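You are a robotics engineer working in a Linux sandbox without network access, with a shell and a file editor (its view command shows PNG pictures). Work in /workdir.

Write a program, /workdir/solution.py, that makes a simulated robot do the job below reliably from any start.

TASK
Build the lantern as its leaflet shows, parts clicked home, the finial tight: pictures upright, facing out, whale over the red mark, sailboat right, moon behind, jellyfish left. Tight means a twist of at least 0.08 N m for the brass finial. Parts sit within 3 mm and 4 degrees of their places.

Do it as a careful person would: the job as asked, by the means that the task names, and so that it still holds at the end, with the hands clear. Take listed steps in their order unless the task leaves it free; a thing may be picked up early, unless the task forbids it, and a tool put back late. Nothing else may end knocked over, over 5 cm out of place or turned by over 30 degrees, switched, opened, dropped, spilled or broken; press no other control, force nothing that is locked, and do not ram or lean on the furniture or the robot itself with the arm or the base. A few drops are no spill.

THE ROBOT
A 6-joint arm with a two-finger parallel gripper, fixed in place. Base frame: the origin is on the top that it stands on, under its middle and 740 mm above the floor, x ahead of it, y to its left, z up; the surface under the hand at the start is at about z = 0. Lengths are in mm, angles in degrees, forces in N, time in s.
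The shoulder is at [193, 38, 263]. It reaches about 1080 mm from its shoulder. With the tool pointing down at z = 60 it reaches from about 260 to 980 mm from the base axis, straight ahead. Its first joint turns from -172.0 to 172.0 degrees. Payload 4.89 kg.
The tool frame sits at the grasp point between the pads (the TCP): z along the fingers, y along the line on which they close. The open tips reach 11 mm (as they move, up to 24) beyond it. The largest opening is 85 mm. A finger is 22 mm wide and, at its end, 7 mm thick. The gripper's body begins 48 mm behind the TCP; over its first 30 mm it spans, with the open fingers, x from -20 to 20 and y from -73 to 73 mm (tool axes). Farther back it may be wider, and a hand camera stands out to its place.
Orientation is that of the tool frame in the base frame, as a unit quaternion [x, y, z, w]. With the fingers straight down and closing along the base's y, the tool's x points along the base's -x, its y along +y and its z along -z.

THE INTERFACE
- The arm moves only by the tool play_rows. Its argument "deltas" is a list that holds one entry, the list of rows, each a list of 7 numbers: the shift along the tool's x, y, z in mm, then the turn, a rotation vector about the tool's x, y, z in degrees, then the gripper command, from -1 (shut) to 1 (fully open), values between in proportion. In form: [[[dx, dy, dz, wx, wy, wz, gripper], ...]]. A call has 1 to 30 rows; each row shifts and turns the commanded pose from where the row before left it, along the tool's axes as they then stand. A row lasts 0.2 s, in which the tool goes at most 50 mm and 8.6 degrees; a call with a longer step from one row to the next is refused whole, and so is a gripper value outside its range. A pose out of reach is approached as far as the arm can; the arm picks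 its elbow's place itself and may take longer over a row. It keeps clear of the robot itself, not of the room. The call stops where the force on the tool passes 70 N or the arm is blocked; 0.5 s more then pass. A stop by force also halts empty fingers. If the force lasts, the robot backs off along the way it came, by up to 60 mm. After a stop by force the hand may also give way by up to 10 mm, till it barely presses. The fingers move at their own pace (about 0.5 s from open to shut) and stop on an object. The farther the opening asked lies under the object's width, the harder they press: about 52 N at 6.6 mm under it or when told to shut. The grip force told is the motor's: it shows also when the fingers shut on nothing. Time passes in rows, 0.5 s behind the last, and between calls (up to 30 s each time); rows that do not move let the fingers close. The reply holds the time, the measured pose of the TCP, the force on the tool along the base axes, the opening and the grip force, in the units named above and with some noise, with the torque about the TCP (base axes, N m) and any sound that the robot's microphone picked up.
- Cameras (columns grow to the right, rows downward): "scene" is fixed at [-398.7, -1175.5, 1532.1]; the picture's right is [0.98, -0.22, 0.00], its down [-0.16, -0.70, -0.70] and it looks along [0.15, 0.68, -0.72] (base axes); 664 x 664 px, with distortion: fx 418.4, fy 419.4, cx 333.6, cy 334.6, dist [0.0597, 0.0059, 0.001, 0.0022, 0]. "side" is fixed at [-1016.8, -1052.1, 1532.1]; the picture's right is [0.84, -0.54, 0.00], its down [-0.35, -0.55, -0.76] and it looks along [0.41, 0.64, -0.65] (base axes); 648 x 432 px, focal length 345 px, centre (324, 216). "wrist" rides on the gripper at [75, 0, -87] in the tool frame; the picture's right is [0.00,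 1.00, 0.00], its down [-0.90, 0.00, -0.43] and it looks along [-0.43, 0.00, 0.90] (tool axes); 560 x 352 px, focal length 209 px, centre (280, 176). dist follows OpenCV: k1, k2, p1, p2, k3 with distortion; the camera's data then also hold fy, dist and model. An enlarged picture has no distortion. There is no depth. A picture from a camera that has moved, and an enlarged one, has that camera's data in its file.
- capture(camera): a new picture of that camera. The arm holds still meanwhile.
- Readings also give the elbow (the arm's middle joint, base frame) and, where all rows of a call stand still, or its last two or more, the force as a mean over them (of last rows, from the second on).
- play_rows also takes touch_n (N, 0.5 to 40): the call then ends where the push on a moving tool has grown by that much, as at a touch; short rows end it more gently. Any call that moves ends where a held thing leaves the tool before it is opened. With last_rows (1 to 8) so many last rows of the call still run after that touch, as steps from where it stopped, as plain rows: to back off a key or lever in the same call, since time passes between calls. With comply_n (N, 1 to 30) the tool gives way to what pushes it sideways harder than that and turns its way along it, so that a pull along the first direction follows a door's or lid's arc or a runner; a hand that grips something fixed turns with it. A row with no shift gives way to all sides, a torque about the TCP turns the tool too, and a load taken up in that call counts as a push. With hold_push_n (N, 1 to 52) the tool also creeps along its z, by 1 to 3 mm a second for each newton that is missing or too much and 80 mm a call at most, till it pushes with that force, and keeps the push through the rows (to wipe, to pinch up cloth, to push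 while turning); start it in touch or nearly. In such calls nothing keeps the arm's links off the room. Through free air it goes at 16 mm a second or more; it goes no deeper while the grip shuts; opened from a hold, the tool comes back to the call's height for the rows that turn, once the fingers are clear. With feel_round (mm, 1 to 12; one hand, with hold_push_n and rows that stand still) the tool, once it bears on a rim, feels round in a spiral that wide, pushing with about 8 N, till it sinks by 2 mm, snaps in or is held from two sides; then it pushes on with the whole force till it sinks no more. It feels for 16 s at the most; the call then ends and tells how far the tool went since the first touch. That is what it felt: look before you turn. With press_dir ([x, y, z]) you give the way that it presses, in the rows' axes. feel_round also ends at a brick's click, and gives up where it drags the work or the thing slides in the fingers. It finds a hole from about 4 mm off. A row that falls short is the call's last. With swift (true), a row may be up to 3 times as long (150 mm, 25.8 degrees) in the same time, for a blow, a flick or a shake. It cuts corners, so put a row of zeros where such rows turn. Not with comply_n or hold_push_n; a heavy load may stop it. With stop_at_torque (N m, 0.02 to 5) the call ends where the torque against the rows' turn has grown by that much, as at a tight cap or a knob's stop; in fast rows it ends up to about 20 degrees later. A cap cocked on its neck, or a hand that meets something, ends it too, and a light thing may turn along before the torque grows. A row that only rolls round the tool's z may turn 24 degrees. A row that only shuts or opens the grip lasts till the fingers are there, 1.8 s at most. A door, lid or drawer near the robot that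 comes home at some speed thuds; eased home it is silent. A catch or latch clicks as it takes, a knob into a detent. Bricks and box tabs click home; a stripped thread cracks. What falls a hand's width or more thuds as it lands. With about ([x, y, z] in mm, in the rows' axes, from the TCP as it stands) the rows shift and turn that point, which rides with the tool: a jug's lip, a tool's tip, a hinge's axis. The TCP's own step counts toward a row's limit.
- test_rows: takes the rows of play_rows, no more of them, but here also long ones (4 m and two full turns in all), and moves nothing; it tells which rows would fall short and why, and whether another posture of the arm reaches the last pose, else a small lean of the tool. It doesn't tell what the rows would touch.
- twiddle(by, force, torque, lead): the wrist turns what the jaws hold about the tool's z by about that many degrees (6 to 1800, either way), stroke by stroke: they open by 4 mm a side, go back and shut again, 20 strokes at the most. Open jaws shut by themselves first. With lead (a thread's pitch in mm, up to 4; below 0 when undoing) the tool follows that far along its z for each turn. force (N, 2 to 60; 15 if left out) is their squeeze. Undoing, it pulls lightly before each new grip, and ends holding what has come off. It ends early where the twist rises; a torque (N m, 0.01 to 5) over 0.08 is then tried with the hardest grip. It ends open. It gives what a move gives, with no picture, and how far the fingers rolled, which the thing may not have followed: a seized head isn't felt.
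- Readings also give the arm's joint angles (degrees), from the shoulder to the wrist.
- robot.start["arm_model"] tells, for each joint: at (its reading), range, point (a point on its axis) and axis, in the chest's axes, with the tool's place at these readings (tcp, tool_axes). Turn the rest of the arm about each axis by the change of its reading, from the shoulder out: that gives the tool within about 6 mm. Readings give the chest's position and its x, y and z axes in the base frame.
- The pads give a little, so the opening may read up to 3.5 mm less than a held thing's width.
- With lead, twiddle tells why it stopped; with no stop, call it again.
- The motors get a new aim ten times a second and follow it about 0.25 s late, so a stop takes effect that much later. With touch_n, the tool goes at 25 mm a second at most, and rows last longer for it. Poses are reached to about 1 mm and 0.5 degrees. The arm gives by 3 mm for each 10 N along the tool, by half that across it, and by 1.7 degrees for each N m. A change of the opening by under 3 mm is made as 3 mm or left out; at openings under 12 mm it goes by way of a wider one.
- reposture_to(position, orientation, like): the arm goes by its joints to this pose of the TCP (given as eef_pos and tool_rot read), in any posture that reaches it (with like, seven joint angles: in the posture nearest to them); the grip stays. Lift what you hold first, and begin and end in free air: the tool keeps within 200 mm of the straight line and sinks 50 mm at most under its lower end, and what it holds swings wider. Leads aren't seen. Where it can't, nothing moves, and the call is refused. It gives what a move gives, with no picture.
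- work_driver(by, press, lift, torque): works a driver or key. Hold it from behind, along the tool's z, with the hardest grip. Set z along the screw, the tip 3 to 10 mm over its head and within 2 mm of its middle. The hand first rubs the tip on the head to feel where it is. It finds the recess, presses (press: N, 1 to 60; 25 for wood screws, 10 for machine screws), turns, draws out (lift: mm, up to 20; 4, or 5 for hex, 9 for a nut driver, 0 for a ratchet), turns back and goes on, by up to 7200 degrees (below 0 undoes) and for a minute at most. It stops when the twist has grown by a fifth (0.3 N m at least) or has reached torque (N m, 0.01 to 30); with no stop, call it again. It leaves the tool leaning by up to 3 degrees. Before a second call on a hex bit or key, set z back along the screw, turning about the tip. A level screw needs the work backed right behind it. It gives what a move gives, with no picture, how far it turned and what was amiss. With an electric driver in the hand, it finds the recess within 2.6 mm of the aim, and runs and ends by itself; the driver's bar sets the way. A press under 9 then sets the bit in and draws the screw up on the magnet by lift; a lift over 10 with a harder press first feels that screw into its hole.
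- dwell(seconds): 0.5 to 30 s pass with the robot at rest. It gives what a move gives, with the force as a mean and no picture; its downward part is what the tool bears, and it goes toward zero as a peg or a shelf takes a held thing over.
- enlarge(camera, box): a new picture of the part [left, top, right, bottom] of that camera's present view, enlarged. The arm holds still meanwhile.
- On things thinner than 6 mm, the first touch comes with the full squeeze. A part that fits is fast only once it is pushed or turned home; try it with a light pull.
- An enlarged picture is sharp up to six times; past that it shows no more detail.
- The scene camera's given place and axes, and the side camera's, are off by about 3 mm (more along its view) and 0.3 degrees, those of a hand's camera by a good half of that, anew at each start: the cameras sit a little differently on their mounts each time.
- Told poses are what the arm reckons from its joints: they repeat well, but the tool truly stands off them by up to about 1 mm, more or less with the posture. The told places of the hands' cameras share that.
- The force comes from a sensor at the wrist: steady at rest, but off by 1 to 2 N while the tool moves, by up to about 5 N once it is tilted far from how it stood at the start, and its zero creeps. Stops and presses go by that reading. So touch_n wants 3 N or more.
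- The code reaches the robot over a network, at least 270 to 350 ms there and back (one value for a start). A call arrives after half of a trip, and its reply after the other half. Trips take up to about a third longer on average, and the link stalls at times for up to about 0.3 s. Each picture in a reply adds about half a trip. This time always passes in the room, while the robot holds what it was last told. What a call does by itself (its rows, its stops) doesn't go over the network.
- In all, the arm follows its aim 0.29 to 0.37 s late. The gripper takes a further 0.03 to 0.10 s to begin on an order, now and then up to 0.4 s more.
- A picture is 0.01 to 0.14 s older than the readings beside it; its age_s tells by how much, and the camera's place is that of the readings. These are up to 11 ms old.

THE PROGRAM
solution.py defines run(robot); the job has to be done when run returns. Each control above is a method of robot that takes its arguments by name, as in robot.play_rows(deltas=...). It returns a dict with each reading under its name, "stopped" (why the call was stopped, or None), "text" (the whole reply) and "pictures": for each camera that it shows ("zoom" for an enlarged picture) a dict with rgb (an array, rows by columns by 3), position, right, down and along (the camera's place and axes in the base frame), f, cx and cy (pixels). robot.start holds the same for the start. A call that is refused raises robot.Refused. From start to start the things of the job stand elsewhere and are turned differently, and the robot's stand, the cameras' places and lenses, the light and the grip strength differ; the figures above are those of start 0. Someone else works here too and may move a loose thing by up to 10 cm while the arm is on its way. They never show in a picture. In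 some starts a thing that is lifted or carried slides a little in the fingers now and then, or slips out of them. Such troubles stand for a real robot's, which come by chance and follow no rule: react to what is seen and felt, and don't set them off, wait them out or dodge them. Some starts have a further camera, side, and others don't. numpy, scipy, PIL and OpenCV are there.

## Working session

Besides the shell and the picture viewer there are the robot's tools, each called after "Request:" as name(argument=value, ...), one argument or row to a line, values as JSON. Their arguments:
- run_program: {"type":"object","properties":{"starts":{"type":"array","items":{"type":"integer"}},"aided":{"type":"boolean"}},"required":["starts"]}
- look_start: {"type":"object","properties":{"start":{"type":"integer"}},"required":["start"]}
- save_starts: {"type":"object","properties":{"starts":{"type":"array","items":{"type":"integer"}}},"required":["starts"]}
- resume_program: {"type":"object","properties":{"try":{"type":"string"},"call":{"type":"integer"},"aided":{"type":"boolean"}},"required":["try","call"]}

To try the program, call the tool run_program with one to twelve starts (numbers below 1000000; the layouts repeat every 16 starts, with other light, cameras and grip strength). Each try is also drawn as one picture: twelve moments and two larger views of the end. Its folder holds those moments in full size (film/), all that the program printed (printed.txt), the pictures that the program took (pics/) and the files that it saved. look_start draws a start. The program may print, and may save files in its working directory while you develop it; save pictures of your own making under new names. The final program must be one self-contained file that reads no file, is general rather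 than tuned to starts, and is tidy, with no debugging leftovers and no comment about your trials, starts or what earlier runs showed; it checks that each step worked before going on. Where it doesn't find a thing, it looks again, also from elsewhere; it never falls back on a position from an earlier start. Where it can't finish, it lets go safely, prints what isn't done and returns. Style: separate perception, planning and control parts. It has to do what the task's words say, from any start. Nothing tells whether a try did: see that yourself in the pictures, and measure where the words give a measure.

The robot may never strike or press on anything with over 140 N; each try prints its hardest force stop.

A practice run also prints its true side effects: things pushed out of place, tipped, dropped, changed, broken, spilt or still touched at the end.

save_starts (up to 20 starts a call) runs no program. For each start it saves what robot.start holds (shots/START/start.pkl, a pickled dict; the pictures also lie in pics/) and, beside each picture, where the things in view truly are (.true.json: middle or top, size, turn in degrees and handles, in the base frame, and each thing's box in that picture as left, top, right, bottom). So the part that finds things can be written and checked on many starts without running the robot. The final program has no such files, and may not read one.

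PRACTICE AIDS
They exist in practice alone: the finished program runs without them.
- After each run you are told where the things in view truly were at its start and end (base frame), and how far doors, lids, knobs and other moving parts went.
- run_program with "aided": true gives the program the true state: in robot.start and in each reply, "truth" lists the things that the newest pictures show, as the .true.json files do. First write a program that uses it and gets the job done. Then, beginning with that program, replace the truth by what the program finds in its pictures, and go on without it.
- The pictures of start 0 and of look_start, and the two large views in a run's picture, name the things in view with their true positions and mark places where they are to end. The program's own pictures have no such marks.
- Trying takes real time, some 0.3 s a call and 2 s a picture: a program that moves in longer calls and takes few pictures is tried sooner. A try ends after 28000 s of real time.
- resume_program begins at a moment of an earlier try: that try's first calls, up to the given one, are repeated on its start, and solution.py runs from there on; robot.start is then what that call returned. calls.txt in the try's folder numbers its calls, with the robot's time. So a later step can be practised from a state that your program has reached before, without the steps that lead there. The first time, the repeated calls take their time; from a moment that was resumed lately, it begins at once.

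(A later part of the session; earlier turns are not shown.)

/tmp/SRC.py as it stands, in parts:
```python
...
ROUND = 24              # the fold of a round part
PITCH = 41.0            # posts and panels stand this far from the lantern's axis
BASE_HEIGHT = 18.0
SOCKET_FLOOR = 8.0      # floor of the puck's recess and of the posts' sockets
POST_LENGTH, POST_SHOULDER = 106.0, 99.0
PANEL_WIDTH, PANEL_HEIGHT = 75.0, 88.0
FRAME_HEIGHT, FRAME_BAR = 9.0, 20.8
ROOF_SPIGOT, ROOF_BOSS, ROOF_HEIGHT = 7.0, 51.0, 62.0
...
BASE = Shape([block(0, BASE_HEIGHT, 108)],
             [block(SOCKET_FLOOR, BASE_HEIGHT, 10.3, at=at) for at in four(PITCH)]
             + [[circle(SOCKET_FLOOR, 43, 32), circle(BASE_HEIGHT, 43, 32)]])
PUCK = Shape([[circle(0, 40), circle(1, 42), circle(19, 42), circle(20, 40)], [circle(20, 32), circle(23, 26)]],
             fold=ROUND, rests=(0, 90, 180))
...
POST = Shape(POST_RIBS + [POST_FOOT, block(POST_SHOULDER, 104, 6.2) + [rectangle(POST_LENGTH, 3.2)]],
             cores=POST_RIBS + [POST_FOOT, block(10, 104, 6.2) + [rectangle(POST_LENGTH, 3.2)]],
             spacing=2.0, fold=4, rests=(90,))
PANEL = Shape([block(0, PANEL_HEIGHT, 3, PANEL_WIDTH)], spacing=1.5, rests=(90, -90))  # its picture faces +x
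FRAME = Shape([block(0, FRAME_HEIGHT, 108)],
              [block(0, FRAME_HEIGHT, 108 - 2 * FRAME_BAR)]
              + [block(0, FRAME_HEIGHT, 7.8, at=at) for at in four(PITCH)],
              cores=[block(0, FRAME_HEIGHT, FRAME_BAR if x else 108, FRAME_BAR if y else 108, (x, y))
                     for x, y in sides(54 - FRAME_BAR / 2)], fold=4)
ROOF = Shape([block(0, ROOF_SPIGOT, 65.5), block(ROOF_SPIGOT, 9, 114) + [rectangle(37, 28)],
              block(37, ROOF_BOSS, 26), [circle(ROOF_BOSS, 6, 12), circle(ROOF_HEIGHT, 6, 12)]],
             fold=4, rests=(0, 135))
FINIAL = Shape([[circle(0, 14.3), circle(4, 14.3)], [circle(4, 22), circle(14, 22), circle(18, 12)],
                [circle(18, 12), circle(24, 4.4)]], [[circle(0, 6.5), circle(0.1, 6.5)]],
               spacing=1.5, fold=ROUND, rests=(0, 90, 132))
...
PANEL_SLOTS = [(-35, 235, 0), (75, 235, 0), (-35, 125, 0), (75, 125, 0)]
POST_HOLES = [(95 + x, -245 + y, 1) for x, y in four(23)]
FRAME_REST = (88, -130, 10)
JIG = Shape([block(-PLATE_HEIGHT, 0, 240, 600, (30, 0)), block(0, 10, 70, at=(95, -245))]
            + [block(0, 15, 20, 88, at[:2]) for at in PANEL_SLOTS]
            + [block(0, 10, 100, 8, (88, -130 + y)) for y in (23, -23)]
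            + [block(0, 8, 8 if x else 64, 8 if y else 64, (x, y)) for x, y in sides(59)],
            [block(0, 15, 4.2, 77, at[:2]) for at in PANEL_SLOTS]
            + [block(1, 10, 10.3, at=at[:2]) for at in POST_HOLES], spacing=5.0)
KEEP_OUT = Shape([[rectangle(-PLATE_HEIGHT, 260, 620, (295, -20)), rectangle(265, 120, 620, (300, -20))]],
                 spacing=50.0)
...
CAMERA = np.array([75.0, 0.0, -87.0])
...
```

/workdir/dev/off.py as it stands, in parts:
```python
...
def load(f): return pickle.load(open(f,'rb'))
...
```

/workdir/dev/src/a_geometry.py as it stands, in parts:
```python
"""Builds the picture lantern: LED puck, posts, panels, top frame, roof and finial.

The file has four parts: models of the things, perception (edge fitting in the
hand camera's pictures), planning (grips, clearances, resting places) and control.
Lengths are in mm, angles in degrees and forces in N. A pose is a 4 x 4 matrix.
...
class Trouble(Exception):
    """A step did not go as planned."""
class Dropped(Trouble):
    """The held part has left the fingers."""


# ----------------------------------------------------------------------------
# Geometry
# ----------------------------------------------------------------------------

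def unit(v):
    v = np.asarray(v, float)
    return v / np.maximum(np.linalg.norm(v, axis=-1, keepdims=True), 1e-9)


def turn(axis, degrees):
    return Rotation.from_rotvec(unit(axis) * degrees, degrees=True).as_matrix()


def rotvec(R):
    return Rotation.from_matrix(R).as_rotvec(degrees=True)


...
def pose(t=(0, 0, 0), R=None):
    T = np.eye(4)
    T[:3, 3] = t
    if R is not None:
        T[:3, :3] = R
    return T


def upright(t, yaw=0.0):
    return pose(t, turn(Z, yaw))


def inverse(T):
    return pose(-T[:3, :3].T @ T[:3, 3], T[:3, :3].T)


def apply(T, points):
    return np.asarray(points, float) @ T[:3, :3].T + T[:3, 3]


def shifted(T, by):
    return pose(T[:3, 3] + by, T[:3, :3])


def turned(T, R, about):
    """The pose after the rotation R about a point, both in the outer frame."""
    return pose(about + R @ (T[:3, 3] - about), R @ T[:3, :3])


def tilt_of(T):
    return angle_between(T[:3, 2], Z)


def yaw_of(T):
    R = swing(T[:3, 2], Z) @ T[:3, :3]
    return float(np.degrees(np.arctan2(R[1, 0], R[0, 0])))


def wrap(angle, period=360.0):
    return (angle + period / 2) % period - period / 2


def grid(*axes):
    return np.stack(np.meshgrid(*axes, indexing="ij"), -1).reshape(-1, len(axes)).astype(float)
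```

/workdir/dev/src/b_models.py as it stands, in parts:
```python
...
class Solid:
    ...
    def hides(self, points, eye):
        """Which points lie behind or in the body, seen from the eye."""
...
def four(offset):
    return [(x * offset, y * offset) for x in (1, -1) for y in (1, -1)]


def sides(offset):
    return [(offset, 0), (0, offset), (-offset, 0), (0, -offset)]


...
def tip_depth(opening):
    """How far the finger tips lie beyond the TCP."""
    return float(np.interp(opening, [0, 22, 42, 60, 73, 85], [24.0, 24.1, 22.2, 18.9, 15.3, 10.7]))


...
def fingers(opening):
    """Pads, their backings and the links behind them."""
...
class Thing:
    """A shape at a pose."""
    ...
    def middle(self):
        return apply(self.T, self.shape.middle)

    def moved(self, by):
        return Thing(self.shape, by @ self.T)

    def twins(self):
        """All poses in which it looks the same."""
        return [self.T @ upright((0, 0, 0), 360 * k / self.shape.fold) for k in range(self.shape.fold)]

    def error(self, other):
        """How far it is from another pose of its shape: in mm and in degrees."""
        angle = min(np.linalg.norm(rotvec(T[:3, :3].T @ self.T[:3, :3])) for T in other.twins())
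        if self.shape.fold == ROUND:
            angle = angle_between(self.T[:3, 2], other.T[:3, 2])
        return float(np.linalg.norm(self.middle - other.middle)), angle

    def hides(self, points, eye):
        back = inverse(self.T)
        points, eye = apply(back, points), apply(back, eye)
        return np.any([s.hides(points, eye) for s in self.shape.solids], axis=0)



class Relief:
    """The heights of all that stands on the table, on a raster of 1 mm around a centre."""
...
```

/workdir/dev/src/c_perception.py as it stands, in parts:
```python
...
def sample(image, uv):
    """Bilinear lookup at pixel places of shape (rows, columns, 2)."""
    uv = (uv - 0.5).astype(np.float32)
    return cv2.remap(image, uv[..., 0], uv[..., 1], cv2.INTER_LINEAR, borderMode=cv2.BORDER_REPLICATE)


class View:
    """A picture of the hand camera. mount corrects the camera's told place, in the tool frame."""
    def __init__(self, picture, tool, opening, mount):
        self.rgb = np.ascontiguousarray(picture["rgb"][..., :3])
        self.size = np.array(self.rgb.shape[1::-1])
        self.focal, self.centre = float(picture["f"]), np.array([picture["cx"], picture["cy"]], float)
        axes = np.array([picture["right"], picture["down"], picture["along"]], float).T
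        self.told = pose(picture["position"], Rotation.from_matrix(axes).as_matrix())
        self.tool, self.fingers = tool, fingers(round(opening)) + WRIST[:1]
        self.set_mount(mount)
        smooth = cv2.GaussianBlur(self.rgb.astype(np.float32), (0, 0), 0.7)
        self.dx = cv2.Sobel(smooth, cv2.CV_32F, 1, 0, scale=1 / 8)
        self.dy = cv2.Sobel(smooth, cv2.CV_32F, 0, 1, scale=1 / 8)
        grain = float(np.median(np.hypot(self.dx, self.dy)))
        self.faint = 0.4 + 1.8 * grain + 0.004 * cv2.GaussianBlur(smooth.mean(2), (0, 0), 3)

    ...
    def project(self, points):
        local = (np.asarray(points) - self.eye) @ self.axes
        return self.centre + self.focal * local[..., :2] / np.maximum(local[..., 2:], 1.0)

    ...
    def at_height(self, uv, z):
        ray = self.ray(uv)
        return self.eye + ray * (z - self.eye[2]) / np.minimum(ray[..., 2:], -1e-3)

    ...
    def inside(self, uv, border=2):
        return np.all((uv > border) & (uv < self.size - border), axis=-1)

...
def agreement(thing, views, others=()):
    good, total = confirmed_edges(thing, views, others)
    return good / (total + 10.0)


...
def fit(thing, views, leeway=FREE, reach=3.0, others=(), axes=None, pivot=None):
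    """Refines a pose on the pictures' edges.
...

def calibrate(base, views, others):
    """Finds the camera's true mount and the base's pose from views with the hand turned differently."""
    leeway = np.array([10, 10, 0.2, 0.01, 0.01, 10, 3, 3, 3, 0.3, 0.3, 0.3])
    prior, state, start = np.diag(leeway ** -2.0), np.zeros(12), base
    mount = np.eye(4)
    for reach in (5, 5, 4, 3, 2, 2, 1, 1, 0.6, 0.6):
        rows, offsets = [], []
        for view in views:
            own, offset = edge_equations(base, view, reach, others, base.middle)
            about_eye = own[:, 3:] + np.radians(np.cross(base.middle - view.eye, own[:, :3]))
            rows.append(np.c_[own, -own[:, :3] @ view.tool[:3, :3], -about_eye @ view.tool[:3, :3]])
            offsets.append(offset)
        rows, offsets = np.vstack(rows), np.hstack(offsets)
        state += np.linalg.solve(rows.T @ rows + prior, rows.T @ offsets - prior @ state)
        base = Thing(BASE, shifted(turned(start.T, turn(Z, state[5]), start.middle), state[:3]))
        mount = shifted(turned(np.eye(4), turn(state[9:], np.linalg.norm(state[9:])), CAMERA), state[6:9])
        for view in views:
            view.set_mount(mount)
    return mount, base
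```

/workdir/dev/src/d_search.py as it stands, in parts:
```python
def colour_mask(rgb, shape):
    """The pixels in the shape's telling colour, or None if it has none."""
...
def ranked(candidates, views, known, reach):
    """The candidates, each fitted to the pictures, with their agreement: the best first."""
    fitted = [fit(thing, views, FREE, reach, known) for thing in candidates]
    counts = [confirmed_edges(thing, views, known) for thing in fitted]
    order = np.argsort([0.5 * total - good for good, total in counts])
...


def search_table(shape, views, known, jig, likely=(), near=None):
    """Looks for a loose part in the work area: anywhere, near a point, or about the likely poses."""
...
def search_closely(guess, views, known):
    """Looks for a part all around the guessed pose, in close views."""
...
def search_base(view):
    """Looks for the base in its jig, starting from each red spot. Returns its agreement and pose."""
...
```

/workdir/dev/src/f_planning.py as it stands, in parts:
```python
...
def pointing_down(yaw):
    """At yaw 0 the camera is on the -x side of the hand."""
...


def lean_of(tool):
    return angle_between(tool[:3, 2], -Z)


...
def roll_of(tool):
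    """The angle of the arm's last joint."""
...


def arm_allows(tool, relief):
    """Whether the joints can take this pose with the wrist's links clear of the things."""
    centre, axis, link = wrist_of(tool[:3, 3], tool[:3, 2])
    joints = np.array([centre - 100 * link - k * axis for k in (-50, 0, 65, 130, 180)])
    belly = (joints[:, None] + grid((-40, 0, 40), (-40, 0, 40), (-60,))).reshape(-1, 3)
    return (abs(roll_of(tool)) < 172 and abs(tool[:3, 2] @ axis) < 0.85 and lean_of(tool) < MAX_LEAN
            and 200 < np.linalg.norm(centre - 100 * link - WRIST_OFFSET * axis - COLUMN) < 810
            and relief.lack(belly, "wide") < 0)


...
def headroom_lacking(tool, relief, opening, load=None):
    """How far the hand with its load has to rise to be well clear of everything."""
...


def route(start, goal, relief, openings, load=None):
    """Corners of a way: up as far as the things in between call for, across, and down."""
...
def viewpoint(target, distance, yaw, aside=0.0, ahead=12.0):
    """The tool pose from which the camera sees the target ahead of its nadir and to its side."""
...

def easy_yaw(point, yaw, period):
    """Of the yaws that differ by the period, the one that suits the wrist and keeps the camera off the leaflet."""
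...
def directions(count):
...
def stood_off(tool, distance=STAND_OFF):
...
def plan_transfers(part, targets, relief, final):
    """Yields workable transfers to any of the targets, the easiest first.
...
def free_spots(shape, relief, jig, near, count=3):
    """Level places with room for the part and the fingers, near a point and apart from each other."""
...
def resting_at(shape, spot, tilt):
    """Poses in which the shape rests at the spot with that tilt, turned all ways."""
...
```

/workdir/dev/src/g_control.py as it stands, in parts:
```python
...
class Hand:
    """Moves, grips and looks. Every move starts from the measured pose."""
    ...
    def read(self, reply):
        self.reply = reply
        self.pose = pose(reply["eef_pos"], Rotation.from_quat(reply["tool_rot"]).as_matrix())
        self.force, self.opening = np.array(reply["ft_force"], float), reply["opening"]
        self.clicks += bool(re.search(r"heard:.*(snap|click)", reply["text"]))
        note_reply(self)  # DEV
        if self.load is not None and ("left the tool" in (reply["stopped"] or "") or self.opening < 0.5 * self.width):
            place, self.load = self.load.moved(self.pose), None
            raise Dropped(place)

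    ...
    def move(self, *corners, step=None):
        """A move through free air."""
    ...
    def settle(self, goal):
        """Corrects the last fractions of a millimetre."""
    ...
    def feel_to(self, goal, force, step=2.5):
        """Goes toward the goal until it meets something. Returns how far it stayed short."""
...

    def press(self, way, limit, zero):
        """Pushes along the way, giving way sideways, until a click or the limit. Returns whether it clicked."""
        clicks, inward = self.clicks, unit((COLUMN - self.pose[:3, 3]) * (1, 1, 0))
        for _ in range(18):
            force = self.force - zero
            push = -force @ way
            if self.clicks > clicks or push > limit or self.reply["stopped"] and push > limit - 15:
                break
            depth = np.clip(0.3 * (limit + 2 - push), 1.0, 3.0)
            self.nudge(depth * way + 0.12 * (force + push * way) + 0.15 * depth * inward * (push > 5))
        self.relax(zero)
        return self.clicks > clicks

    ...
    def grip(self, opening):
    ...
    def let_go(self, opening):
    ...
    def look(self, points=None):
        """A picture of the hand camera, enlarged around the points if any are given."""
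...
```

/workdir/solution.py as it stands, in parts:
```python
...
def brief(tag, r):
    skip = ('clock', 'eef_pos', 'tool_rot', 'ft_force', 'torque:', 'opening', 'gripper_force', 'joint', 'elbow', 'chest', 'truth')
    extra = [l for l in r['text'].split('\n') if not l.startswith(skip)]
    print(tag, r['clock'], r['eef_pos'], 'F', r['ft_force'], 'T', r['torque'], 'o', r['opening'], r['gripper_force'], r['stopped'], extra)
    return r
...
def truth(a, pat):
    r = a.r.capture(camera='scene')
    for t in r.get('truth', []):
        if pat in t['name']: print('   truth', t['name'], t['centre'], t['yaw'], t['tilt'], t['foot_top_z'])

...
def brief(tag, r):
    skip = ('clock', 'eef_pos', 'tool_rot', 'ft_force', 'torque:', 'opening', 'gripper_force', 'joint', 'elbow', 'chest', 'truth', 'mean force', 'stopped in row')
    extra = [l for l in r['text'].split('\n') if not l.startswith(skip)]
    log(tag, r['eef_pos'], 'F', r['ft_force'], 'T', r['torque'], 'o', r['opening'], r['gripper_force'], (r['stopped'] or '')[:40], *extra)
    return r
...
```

```bash
cd /workdir/dev/src; cat > e_pictures.py <<'E'


def panel_face(panel, view, known):
    """The grey values of the panel's +x face on a raster, its top row first, and which of them can be seen."""
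    cells = grid(np.linspace(PANEL_HEIGHT - 4, 4, 48), np.linspace(-33.5, 33.5, 40))
    points = apply(panel.T, np.c_[np.full(len(cells), 1.5), cells[:, 1], cells[:, 0]])
    uv = view.project(points)
    seen = view.inside(uv) & (unit(view.eye - points) @ panel.T[:3, 0] > 0.2)
    for solid in view.fingers:
        seen &= ~solid.hides(apply(inverse(view.tool), points), apply(inverse(view.tool), view.eye))
    for thing in known:
        seen &= ~thing.hides(points, view.eye)
    grey = sample(cv2.GaussianBlur(view.rgb.mean(2).astype(np.float32), (0, 0), 0.8), uv.reshape(48, 40, 2))
    return grey, seen.reshape(48, 40)


def read_panel(panel, views, known):
    """Tells a panel's picture, or None, and its pose with the picture upright on the +x face."""
    return dev_read_panel(panel, views, known)  # DEV
E
cat > h_job.py <<'E'


class Step:
    """A part's place on its support, how deep it goes in from the first touch, and whether it clicks."""

    def __init__(self, name, shape, support, seat, entry, clicks=False):
        self.name, self.shape, self.support = name, shape, support
        self.seat, self.entry, self.clicks = seat, entry, clicks


STEPS = [Step("LED puck", PUCK, "base", pose((0, 0, SOCKET_FLOOR)), 10, True)]
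STEPS += [Step(f"post {k + 1}", POST, "base", pose((*at, SOCKET_FLOOR)), 10, True) for k, at in enumerate(four(PITCH))]
STEPS += [Step(picture + " panel", PANEL, "base", upright(turn(Z, yaw) @ (PITCH, 0, BASE_HEIGHT), yaw),
               SOCKET_FLOOR + POST_LENGTH - BASE_HEIGHT)
          for picture, yaw in (("whale", 180), ("sailboat", -90), ("moon", 0), ("jellyfish", 90))]
STEPS += [Step("top frame", FRAME, "base", pose((0, 0, SOCKET_FLOOR + POST_SHOULDER)), 7),
          Step("roof", ROOF, "top frame", pose((0, 0, FRAME_HEIGHT - ROOF_SPIGOT)), ROOF_SPIGOT, True),
          Step("finial", FINIAL, "roof", pose((0, 0, ROOF_BOSS)), ROOF_HEIGHT - ROOF_BOSS)]

FAIR, SURE = 0.42, 0.68     # shares of a model's edges that the pictures have to confirm
TIGHT = 0.12                # N m
OFFSETS = [(0, 0)] + [(r * x, r * y) for r in (1.1, 2.2) for x, y in sides(1) + four(0.8)]


def around(things, margin):
    """Points that frame the things in a picture."""
    corners = np.vstack([apply(thing.T, thing.shape.corners) for thing in things])
    return np.vstack([corners + margin * side * axis for axis in (X, Y) for side in (1, -1)])


class Builder:
    """Keeps track of the parts and works through the leaflet's steps."""

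    def __init__(self, robot):
        self.hand = Hand(robot)
        self.jig = None
        self.parts = {}         # where each part was last seen; a held or lost one is left out
        self.lost_at = {}       # where a part left the fingers
        self.fastened = set()
        self.done = []

    # Getting about

    def known(self, *but):
        return [self.jig, Thing(KEEP_OUT, self.jig.T)] + [p for name, p in self.parts.items() if name not in but]

    def relief(self, *but):
        return Relief(self.known(*but), self.jig.middle)

    def travel(self, goal, opening=None):
        hand = self.hand
        opening = hand.order if opening is None else opening
        up, across, down = route(hand.pose, goal, self.relief(), (hand.opening, opening), hand.load)
        if opening == hand.order:
            hand.move(up, across, down)
        else:
            hand.move(up)
            hand.order = opening
            hand.move(across, down)

    def view_of(self, points, distance, yaw, aside=0.0, ahead=12.0):
        """A picture of the points, from that distance or from as near as there is room."""
        relief, target = self.relief(), (points.min(0) + points.max(0)) / 2
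        goal = viewpoint(target, distance, yaw, aside, ahead)
        while headroom_lacking(goal, relief, 85) > 0:
            distance += 10
            goal = viewpoint(target, distance, yaw, aside, ahead)
        self.travel(goal, 85)
        return self.hand.look(points)

    def close_views(self, things, yaw, period, asides=(-27, 27)):
        points = around(things, 12)
        target, radius = (points.min(0) + points.max(0)) / 2, np.linalg.norm(np.ptp(points, axis=0)) / 2
        distance, yaw = max(170, 90 + 1.5 * radius), easy_yaw(target, yaw, period)
        asides = sorted(asides, key=lambda a: np.linalg.norm(viewpoint(target, distance, yaw, a) - self.hand.pose))
        return [self.view_of(points, distance, yaw, aside) for aside in asides]

    # Finding things

    def find_base(self):
        """Looks from where the hand is, from above anything roof-coloured, then all round the robot."""
        hand, height = self.hand, 360.0
        scene = View(hand.robot.start["pictures"]["scene"], hand.pose, hand.opening, np.eye(4))
        _, _, stats, centres = cv2.connectedComponentsWithStats(colour_mask(scene.rgb, ROOF).astype(np.uint8))
        hints = scene.at_height(centres[1:][np.argsort(-stats[1:, cv2.CC_STAT_AREA])][:8], 30.0)
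        bearings = [np.arctan2(y, x) for x, y, _ in hints if 300 < np.hypot(x, y) < 950][:2]
        here = np.arctan2(hand.pose[1, 3], hand.pose[0, 3])
        bearings += sorted(np.radians(np.arange(-90, 91, 22.5)), key=lambda b: abs(b - here))
        score, base = search_base(hand.lens)
        for bearing in bearings:
            if score > 0.55:
                break
            spot = np.array([600 * np.cos(bearing), 600 * np.sin(bearing), height])
            goal = pose(spot, pointing_down(np.degrees(bearing) + 60))
            for corners in ([shifted(hand.pose, (height - hand.pose[2, 3]) * Z), goal], [goal]):
                if hand.can_reach(corners):
                    hand.move(*corners)
                    score, base = search_base(hand.look())
                    break
            note("find base", score, base)  # DEV
        if score <= 0.55:
            raise Trouble("the base is nowhere to be seen")
        return base

    def survey(self):
        """Measures the base and the camera's mount, then finds the other parts."""
        self.parts["base"] = base = self.find_base()
        self.jig = Thing(JIG, base.T)
        yaw, points = yaw_of(base.T), around([base], 22)
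        looks = [(330, 0, 20, 8), (230, -90, 0, 14), (330, -180, -20, 8), (230, -180, 0, 14), (230, 0, 0, 14)]
        views = [self.view_of(points, distance, yaw + spin, aside, ahead) for distance, spin, aside, ahead in looks]
        self.hand.mount, base = calibrate(base, views, ())
        keep("calibrate", views, base)  # DEV
        note("mount", apply(self.hand.mount, CAMERA) - CAMERA, rotvec(self.hand.mount[:3, :3]))  # DEV
        if agreement(base, views) < FAIR:
            raise Trouble("the base could not be measured")
        self.parts["base"] = base
        wide = self.overviews(0)
        self.jig = fit(Thing(JIG, base.T), views + wide, (2, 2, 0.01, 0.01, 0.01, 1), 2.0, [base], pivot=base.middle)
        keep("survey", wide, self.jig)  # DEV
        self.parts["top frame"] = Thing(FRAME, self.jig.T @ pose(FRAME_REST))
        for k, hole in enumerate(POST_HOLES):
            self.parts[f"post {k + 1}"] = Thing(POST, self.jig.T @ pose(hole))
        for k, slot in enumerate(PANEL_SLOTS):
            self.parts[f"panel {k + 1}"] = Thing(PANEL, self.jig.T @ pose(slot))
        for name, shape in (("roof", ROOF), ("finial", FINIAL), ("LED puck", PUCK)):
            for score, part in search_table(shape, wide, self.known(), self.jig)[:1]:
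                note("survey", name, score, part)  # DEV
                if score > 0.3:
                    self.parts[name] = part

    def overviews(self, round_, near=None):
        """Pictures of the whole work area, or of its part near a point; other ones in each round."""
        yaw = yaw_of(self.jig.T)
        if near is None:
            places = [(-40, 0), (-40, 170), (-20, -260)] if round_ % 2 == 0 else [(40, -330), (-110, -100), (50, 130)]
            places = apply(self.jig.T, np.c_[places, np.zeros(3)])
        else:
            places = near * (1, 1, 0) + np.array(directions(3)) @ turn(Z, 60 * (round_ + 1)) * 85
        views = []
        for place in places:
            goal = pose((*place[:2], 250 + 15 * round_), pointing_down(easy_yaw(place, yaw, 360)))
            goal = shifted(goal, max(0.0, headroom_lacking(goal, self.relief(), 85)) * Z)
            if self.hand.can_reach(route(self.hand.pose, goal, self.relief(), (85,))):
                self.travel(goal, 85)
                views.append(self.hand.look(None if near is None else near + grid((-130, 130), (-170, 170), [0])))
        return views

    def seat_of(self, step):
        return Thing(step.shape, self.parts[step.support].T @ step.seat)

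    def holders(self, step):
        """The jig's free places for this kind of part, with how deep they are."""
        places, depth = {POST: (POST_HOLES, 9), PANEL: (PANEL_SLOTS, 15), FRAME: ([FRAME_REST], 0)}.get(step.shape, ((), 0))
        things = [Thing(step.shape, self.jig.T @ pose(place)) for place in places]
        others = [part for name, part in self.parts.items() if name != step.name]
        return [t for t in things if all(np.linalg.norm(t.middle - o.middle) > 25 for o in others)], depth

    def examine(self, name, guess, support="base"):
        """Measures a part from close by. Returns it with the pictures, or None if it isn't there."""
        self.parts[name] = guess
        lantern = np.linalg.norm((guess.middle - self.parts["base"].middle)[:2]) < 60
        framed = [guess, self.parts[support]] if lantern else [guess]
        if guess.shape is PANEL:
            views = self.close_views(framed, yaw_of(guess.T) + 90, 180)
        else:
            views = self.close_views(framed, yaw_of(self.jig.T), 360)
        if lantern:
            others = self.known(support)
            measured = fit(self.parts[support], views, (3, 3, 0.5, 0.3, 0.3, 2), 1.5, others)
            note("support", support, agreement(measured, views, others), measured)  # DEV
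            if agreement(measured, views, others) > FAIR:
                self.parts[support] = measured
        known = self.known(name)
        score, part = ranked([guess], views, known, 2.0)[0]
        note("examine", name, score, part, "guess", guess)  # DEV
        if score < SURE or tilt_of(part.T) > 8 or (part.shape.fold == ROUND and not lantern):
            score, part = ranked([part] + [p for _, p in search_closely(guess, views, known)], views, known, 0.6)[0]
            note("  searched", score, part)  # DEV
        keep("examine " + name, views, part, known)  # DEV
        del self.parts[name]
        return (part, views) if score > FAIR else None

    def guesses(self, step):
        """Yields poses at which the part may be: where it was last, then what wider and wider searches find."""
        if step.name in self.parts:
            yield self.parts.pop(step.name)
        lost = self.lost_at.pop(step.name, None)
        for round_, near in enumerate(([lost.middle * (1, 1, 0)] * 2 if lost else []) + [None] * 2):
            views = self.overviews(round_, near)
            likely = self.holders(step)[0] + [self.seat_of(step)]
            found = search_table(step.shape, views, self.known(), self.jig, likely, near) if views else []
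            keep("search " + step.name, views, found[0][1] if found else None, self.known())  # DEV
            note("search", step.name, *[x for f in found[:3] for x in f])  # DEV
            tried = []
            for score, part in found:
                if score > 0.3 and len(tried) < 2 and all(part.error(other)[0] > 15 for other in tried):
                    tried.append(part)
                    yield part

    def locate(self, step):
        """The step's part, freshly measured, with the pictures of it."""
        if step.shape is PANEL and step.name not in self.parts and step.name not in self.lost_at:
            self.name_panels(step.name)
        for guess in self.guesses(step):
            found = self.examine(step.name, guess, step.support)
            if found:
                part, views = found
                if step.shape is PANEL:
                    picture, part = read_panel(part, views, self.known())
                    if picture and picture + " panel" != step.name:
                        self.parts[picture + " panel"] = part
                        continue
                self.parts[step.name] = part
                return part, views
        raise Stuck(f"the {step.name} is nowhere to be seen")

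    def name_panels(self, wanted):
        """Reads the pictures of the panels in the jig until the wanted one turns up."""
        for name in [name for name in self.parts if name.startswith("panel")]:
            found = self.examine(name, self.parts[name])
            if found:
                picture, part = read_panel(*found, self.known())
                self.parts[picture + " panel" if picture else name] = part
            if wanted in self.parts:
                return

    # Handling parts

    def choose(self, part, name, targets, final):
        """The easiest transfer that the arm can carry out, or None."""
        relief = self.relief(name)
        for transfer in itertools.islice(plan_transfers(part, targets, relief, final), 12):
            above = shifted(transfer.place, 110 * Z)
            if self.hand.can_reach([stood_off(transfer.pick), transfer.pick, above, transfer.place]):
                return transfer
        return None

    def pick(self, name, transfer, views):
        hand, known = self.hand, self.known(name)
        self.travel(stood_off(transfer.pick), transfer.opening)
        view = hand.look(around([transfer.part], 8))
        part = fit(transfer.part, views + [view], (1, 1, 1, 1, 1, 1), 1.0, known)
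        note("pick", name, agreement(part, [view], known), part, "tool", transfer.pick, transfer.opening)  # DEV
        keep("pick " + name, [view], part, known)  # DEV
        if agreement(part, [view], known) < 0.7 * FAIR:
            raise Trouble(f"the {name} is no longer where it was")
        goal = part.T @ transfer.grip
        hand.move(stood_off(goal, 30))
        hand.settle(stood_off(goal, 30))
        short = hand.feel_to(goal, 9, step=5.0)
        if short < 2.5:
            if not hand.reply["stopped"]:
                hand.settle(goal)
            hand.grip(0)
        if short >= 2.5 or not -3.5 < hand.opening - transfer.width < 2.5:
            hand.grip(transfer.opening)
            hand.move(stood_off(hand.pose))
            raise Trouble(f"the fingers did not get hold of the {name}")
        hand.width, hand.load = transfer.width, part.moved(inverse(hand.pose))
        planned = inverse(transfer.grip)
        hand.load = Thing(part.shape, shifted(planned, (hand.load.middle - apply(planned, part.shape.middle)) * (1, 0, 1)))
        del self.parts[name]
        up = part.T[:3, 2] if tilt_of(part.T) < 20 else Z
        hand.move(shifted(hand.pose, 20 * up), step=10.0)

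    def check_hold(self):
        """Looks at the held part, and takes note if it has slid in the fingers."""
        hand = self.hand
        held, axes = hand.load.moved(hand.pose), hand.pose[:3, :3]
        views, pads = [hand.look(around([held], 10))], apply(hand.pose, (0, 0, 16))
        best = fit(held, views, (0.3, 0.3, 0.2, 0.2, 0.2, 0.3), 0.6, axes=axes, pivot=pads)
        score = agreement(best, views) + 0.1
        note("hold", score - 0.1, best.moved(inverse(hand.pose)).T[:3, 3], "prior", hand.load.T[:3, 3])  # DEV
        for dx, dz, spin in [(0, 0, 0), (0, 4, 0), (3, 0, 0), (-3, 0, 0), (0, 0, 5), (0, 0, -5), (0, 2, 10), (0, 2, -10)]:
            start = shifted(turned(held.T, turn(axes[:, 1], spin), pads), axes @ (dx, 0, dz))
            slid = fit(Thing(held.shape, start), views, (3, 0.3, 3, 0.2, 5, 0.3), 2.4, axes=axes, pivot=pads)
            if agreement(slid, views) > score:
                best, score = slid, agreement(slid, views)
                note("  slid", score, best.moved(inverse(hand.pose)).T[:3, 3], rotvec(held.T[:3, :3].T @ best.T[:3, :3]))  # DEV
        keep("hold", views, best)  # DEV
        hand.load = best.moved(inverse(hand.pose))

    def lower(self, target, entry, enough):
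        """Lowers the held part until its foot is less than enough above the target's, trying about if it catches.

        Returns the force that the sensor reads with the part hanging free.
        """
        hand = self.hand
        up = target[:3, 2] if entry else Z

        def tool_at(height, offset=(0, 0)):
            return shifted(target, height * up + target[:3, :2] @ offset) @ inverse(hand.load.T)

        def height():
            return float((apply(hand.pose, hand.load.T[:3, 3]) - target[:3, 3]) @ up)

        self.travel(tool_at(entry + 14))
        for offset in OFFSETS if entry else OFFSETS[:1]:
            self.check_hold()
            hand.move(tool_at(entry + 4, offset))
            hand.settle(tool_at(entry + 4, offset))
            zero = hand.force
            for _ in range(4):
                hand.feel_to(shifted(hand.pose, -(height() + 3) * up), 5, step=2.5 if entry < 20 else 5.0)
                caught = height()
                note("lower", offset, caught)  # DEV
                if caught < enough:
                    return zero
                hand.press(-up, 10, zero, steps=4)
                if height() > caught - 1.5:
                    break
            hand.move(shifted(hand.pose, (entry + 8 - height()) * up), step=8.0)
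        raise Trouble("the part would not go in")

    def release(self, name, opening):
        hand = self.hand
        self.parts[name] = hand.load.moved(hand.pose)
        hand.let_go(opening)
        hand.move(stood_off(hand.pose), step=15.0)

    def put_in(self, step, transfer):
        hand, clicks = self.hand, self.hand.clicks
        zero = self.lower(transfer.target, step.entry, step.entry + 2 if step.shape is FINIAL else 3.5)
        if step.shape is FINIAL:
            self.screw_on()
        elif hand.clicks == clicks:
            hand.press(-transfer.target[:3, 2], 56 if step.clicks else 10, zero)
        if step.clicks and hand.clicks > clicks:
            self.fastened.add(step.name)
        if hand.load is not None:
            self.release(step.name, transfer.release)

    def stage(self, step, part, views):
        """Stands the part up in a free place, or failing that lays it down where it is easier to take."""
        name, relief = step.name, self.relief(step.name)
        spots = free_spots(step.shape, relief, self.jig, part.middle)
        holders, depth = self.holders(step)
        standing = [h.T @ upright((0, 0, 0), yaw) for h in holders
                    for yaw in range(0, 360, 180 if step.shape is PANEL else 90)]
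        if 0 in step.shape.rests:
            standing += [T for spot in spots for T in resting_at(step.shape, spot, 0)]
        choices = [(standing, depth)] + [([T for spot in spots for T in resting_at(step.shape, spot, tilt)], 0)
                                         for tilt in step.shape.rests if abs(tilt) == 90]
        for targets, entry in choices:
            transfer = self.choose(part, name, targets, False)
            if transfer:
                note("stage", name, Thing(step.shape, transfer.target), "tool", transfer.place)  # DEV
                self.pick(name, transfer, views)
                self.lower(transfer.target, entry, 5.0)
                self.release(name, transfer.release)
                return
        raise Stuck(f"there is no way to get hold of the {name}")

    def press_home(self, step, part):
        """Presses on a part's top with the shut fingers."""
        hand = self.hand
        top = apply(part.T, (0, 0, part.shape.corners[:, 2].max()))
        goal = pose(top + tip_depth(0) * Z, pointing_down(easy_yaw(top, yaw_of(self.jig.T), 360)))
        self.travel(stood_off(goal, 12), 0)
        hand.settle(stood_off(goal, 12))
        zero = hand.force
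        hand.feel_to(stood_off(goal, -4), 5)
        if hand.press(-Z, 62, zero):
            self.fastened.add(step.name)
        hand.move(stood_off(goal, 25))

    def screw_on(self):
        """Turns the finial, which the fingers hold on its stud, until it is tight."""
        hand = self.hand
        seat = self.seat_of(STEPS[-1])
        self.parts["finial"], hand.load = hand.load.moved(hand.pose), None
        for k in range(8):
            hand.read(hand.robot.twiddle(by=900, force=15, torque=TIGHT, lead=1.0))
            note("twiddle", hand.reply["text"], hand.reply["stopped"])  # DEV
            dev_truth(hand, "finial")  # DEV
            hand.order = hand.opening
            if hand.reply["fingers rolled"] < 880:
                self.fastened.add("finial")
                break
            goal = pose(apply(seat.T, (0, 0, tip_depth(22) + 4)), hand.pose[:3, :3])
            hand.move(goal)
            hand.settle(goal)
        hand.move(stood_off(hand.pose), step=15.0)

    # The job

    def install(self, step):
        """Works on one part until a look shows it in its place, fastened."""
        pressed = 0
        for _ in range(12):
            try:
                part, views = self.locate(step)
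                seat = self.seat_of(step)
                distance, angle = part.error(seat)
                note("STEP", step.name, "error", distance, angle)  # DEV
                if distance < 2.5 and angle < 3.5 and (step.name in self.fastened or not step.clicks or pressed > 1):
                    return
                if step.clicks and distance < step.entry - 3 and angle < 6 and pressed < 3:
                    pressed += 1
                    self.press_home(step, part)
                    continue
                transfer = self.choose(part, step.name, seat.twins(), True)
                if transfer:
                    self.pick(step.name, transfer, views)
                    self.put_in(step, transfer)
                else:
                    self.stage(step, part, views)
            except Dropped as drop:
                note("DROPPED", step.name, drop.args[0])  # DEV
                self.parts.pop(step.name, None)
                self.lost_at[step.name] = drop.args[0]
            except Trouble as trouble:
                note("TROUBLE", step.name, trouble)  # DEV
                self.recover(step)
        raise Stuck(f"the {step.name} could not be put in its place")

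    def recover(self, step):
        """Sets a held part down in a safe place."""
        hand = self.hand
        if hand.load is None:
            return
        raise Stuck("todo")

    def build(self):
        self.survey()
        for step in STEPS:
            self.install(step)
            self.done.append(step.name)


def run(robot):
    builder = Builder(robot)
    try:
        builder.build()
    except (Trouble, Stuck, robot.Refused) as trouble:
        print(f"Stopped: {trouble}.")
        print("Not done: " + ", ".join(step.name for step in STEPS if step.name not in builder.done))
E
python3 - <<'E'
s=open('a_geometry.py').read()
s=s.replace('''    """The held part has left the fingers."""
''','''    """The held part has left the fingers."""


class Stuck(Exception):
    """There is no way to go on."""
''')
open('a_geometry.py','w').write(s)
s=open('g_control.py').read()
s=s.replace("def press(self, way, limit, zero):","def press(self, way, limit, zero, steps=18):").replace("        for _ in range(18):\n","        for _ in range(steps):\n")
open('g_control.py','w').write(s)
E
cat > ../shim.py <<'E'


# ---- development shim (not part of the final program)
import pickle as _pickle, time as _time
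_LOG = None; _HAND = None; _N = [0]; _TRUTH = {}
def _fmt(x):
    if isinstance(x, Thing): return f'[{x.middle[0]:.1f} {x.middle[1]:.1f} {x.middle[2]:.1f} y{yaw_of(x.T):.1f} t{tilt_of(x.T):.1f}]'
    if isinstance(x, np.ndarray) and x.shape == (4, 4): return f'<{x[0,3]:.1f} {x[1,3]:.1f} {x[2,3]:.1f} lean{lean_of(x):.0f} roll{roll_of(x):.0f}>'
    if isinstance(x, np.ndarray): return '(' + ' '.join(f'{v:.2f}' for v in x.ravel()) + ')'
    if isinstance(x, (float, np.floating)): return f'{x:.2f}'
    return str(x)
def note(*a):
    global _LOG
    if _LOG is None: _LOG = open('log.txt', 'w')
    print(*[_fmt(x) for x in a], file=_LOG, flush=True)
def note_reply(hand):
    global _HAND
    _HAND = hand; r = hand.reply
    skip = ('clock', 'eef_pos', 'tool_rot', 'ft_force', 'torque:', 'opening', 'gripper_force', 'joint', 'elbow', 'chest', 'truth', 'mean force', 'stopped in row')
    extra = [l[:150] for l in r['text'].split('\n') if l and not l.startswith(skip) and not r.get('pictures')]
    _TRUTH['now'] = r.get('truth') or _TRUTH.get('now') or []
    note('      .', r['clock'], hand.pose, 'F', r['ft_force'], 'T', r['torque'], 'o', r['opening'], (r['stopped'] or '')[:60], 'PIC' if r.get('pictures') else '', *extra)
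def _near(thing):
    ts = [t for t in _TRUTH.get('now', []) if 'jig' not in t['name'] and 'leaflet' not in t['name']]
    key = {PUCK: 'puck', POST: 'post', PANEL: 'panel', FRAME: 'frame', ROOF: 'roof', FINIAL: 'finial', BASE: 'base'}.get(thing.shape, '?')
    ts = [t for t in ts if key in t['name']]
    return min(ts, key=lambda t: np.linalg.norm(thing.middle - t['centre'])) if ts else None
_NAMES = {v: k for k, v in list(globals().items()) if isinstance(v, Shape)}
def keep(tag, views, thing=None, known=()):
    _N[0] += 1
    t = thing and _near(thing)
    if t: note('   truth', t['name'], t['centre'], t['yaw'], t['tilt'], '#', _N[0])
    data = dict(views=[dict(png=cv2.imencode('.png', v.rgb)[1], f=v.focal, c=v.centre, told=v.told, tool=v.tool, opening=v.opening) for v in views],
                mount=_HAND.mount, thing=thing and (_NAMES[thing.shape], thing.T), known=[(_NAMES[k.shape], k.T) for k in known], truth=_TRUTH.get('now'))
    with open(f'k{_N[0]:03d}_{tag.replace(" ", "_")}.pkl', 'wb') as f: _pickle.dump(data, f)
def dev_truth(hand, pat):
    r = hand.robot.capture(camera='scene')
    for t in r.get('truth', []):
        if pat in t['name']: note('   truth', t['name'], t['centre'], t['yaw'], t['tilt'], t['foot_top_z'])
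def dev_read_panel(panel, views, known):
    t = _near(panel)
    if abs(wrap(yaw_of(panel.T) - (t['yaw'] - 90))) > 90: panel = Thing(PANEL, panel.T @ upright((0, 0, 0), 180))
    return t['name'].split()[0], panel
E
sed -i 's/self.tool, self.fingers = tool, fingers(round(opening)) + WRIST\[:1\]/self.tool, self.fingers = tool, fingers(round(opening)) + WRIST[:1]\n        self.opening = opening  # DEV/' c_perception.py
cat > ../build.py <<'E'
import glob,sys,re
src=''.join(open(f).read() for f in sorted(glob.glob('/workdir/dev/src/[a-z]_*.py')))
mode=sys.argv[1]
if mode=='final':
    src=''.join(l for l in src.splitlines(True) if not l.rstrip().endswith('# DEV'))
else:
    src+=open('/workdir/dev/shim.py').read()
    for extra in sys.argv[2:]: src+='\n'+open(extra).read()
compile(src,'solution.py','exec')
open('/workdir/solution.py','w').write(src)
print(mode,len(src.splitlines()),'lines')
E
cd ..; cat >> off.py <<'E'
def note(*a): pass
def kload(f):
    d=load(f); vs=[]
    for v in d['views']:
        T=v['told']; vs.append(View(dict(rgb=cv2.imdecode(v['png'],1),f=v['f'],cx=v['c'][0],cy=v['c'][1],position=T[:3,3],right=T[:3,0],down=T[:3,1],along=T[:3,2]),v['tool'],v['opening'],d['mount']))
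    mk=lambda x: x and Thing(globals()[x[0]],x[1])
    return vs,mk(d['thing']),[mk(k) for k in d['known']],d['truth']
def nominal():
    T=upright([235,-490,9]); P={'base':Thing(BASE,T),'top frame':Thing(FRAME,T@pose(FRAME_REST))}
    for k,h in enumerate(POST_HOLES): P[f'post {k+1}']=Thing(POST,T@pose(h))
    for n,h in zip(('whale','jellyfish','moon','sailboat'),PANEL_SLOTS): P[n+' panel']=Thing(PANEL,T@upright(h,180))
    return Thing(JIG,T),P
def tdesc(x): return f'<{x[0,3]:.1f} {x[1,3]:.1f} {x[2,3]:.1f} lean{lean_of(x):.0f} roll{roll_of(x):.0f} cam{x[2,0]:+.1f}>'
E
cat > t3.py <<'E'
exec(open('/workdir/dev/off.py').read())
class H:
    def can_reach(s,c): return True
b=Builder.__new__(Builder); b.hand=H(); b.jig,b.parts=nominal()
b.parts['LED puck']=Thing(PUCK,pose([140,-487,9],turn(Y,-25))); b.parts['roof']=Thing(ROOF,pose([143,-800,8],turn([1,-1,0],14)@turn(Z,-121))); b.parts['finial']=Thing(FINIAL,upright([100,-570,0]))
for st in STEPS:
    t=time.time(); seat=b.seat_of(st); tr=b.choose(b.parts[st.name],st.name,seat.twins(),True)
    print(st.name,tr and (tdesc(tr.pick),tdesc(tr.place),tr.opening,tr.release),round(time.time()-t,2))
    if tr:
        t=time.time(); del b.parts[st.name]; r=route(tr.pick,shifted(tr.place,(st.entry+14)*Z),b.relief(),(tr.width,),Thing(st.shape,inverse(tr.grip))); print('    level',r[0][2,3],r[1][2,3],round(time.time()-t,2))
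    b.parts[st.name]=seat
E
python3 t3.py
```

```text
LED puck ('<126.1 -487.0 38.9 lean25 roll-112 cam-0.4>', '<235.0 -490.0 50.0 lean0 roll-85 cam+0.0>', 60, 55) 0.1
    level 74.97140914497132 74.97140914497132 0.03
post 1 ('<353.0 -712.0 106.1 lean0 roll-78 cam+0.0>', '<276.0 -449.0 113.1 lean0 roll-80 cam+0.0>', 32, 27) 0.06
    level 136.06363636363636 137.06363636363636 0.04
post 2 ('<353.0 -758.0 106.1 lean0 roll-78 cam+0.0>', '<276.0 -531.0 113.1 lean0 roll-81 cam+0.0>', 32, 27) 0.03
    level 150.1969676624645 150.1969676624645 0.03
post 3 ('<307.0 -712.0 106.1 lean0 roll-81 cam+0.0>', '<194.0 -449.0 113.1 lean0 roll-90 cam+0.0>', 32, 27) 0.03
    level 148.06363636363636 148.06363636363636 0.03
post 4 ('<307.0 -758.0 106.1 lean0 roll-82 cam+0.0>', '<194.0 -531.0 113.1 lean0 roll-90 cam+0.0>', 32, 27) 0.03
    level 136.06363636363636 137.06363636363636 0.03
whale panel None 0.02
sailboat panel ('<310.0 -365.0 98.0 lean0 roll17 cam+0.0>', '<235.0 -531.0 116.0 lean0 roll-86 cam+0.0>', 21, 16) 0.07
    level 224.01363636363635 226.01363636363635 0.03
moon panel ('<200.0 -365.0 98.0 lean0 roll1 cam+0.0>', '<276.0 -490.0 116.0 lean0 roll-171 cam+0.0>', 21, 16) 0.03
    level 224.01363636363635 226.01363636363635 0.03
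jellyfish panel ('<310.0 -255.0 98.0 lean0 roll22 cam+0.0>', '<235.0 -449.0 116.0 lean0 roll95 cam+0.0>', 21, 16) 0.03
    level 224.01363636363635 226.01363636363635 0.03
top frame ('<323.0 -576.4 43.9 lean0 roll-78 cam+0.0>', '<235.0 -446.4 140.9 lean0 roll-85 cam+0.0>', 39, 34) 0.06
    level 159.89545454545456 161.89545454545456 0.03
roof ('<132.4 -810.6 68.4 lean14 roll23 cam+0.2>', '<235.0 -490.0 180.2 lean0 roll5 cam+0.0>', 44, 39) 0.04
    level 200.47199867296683 201.22 0.03
finial ('<100.0 -570.0 27.1 lean0 roll-55 cam+0.0>', '<235.0 -490.0 196.1 lean0 roll-40 cam+0.0>', 40, 35) 0.07
    level 219.1 221.1 0.03
```

```bash
cd /workdir/dev; sed -i 's/and 200 < np.linalg.norm(centre/and 145 < np.linalg.norm(centre/' src/f_planning.py; python3 t3.py | grep whale; python3 build.py dev
```

```text
whale panel ('<200.0 -255.0 98.0 lean0 roll1 cam+0.0>', '<194.0 -490.0 116.0 lean0 roll0 cam+0.0>', 21, 16) 0.07
dev 1572 lines
```

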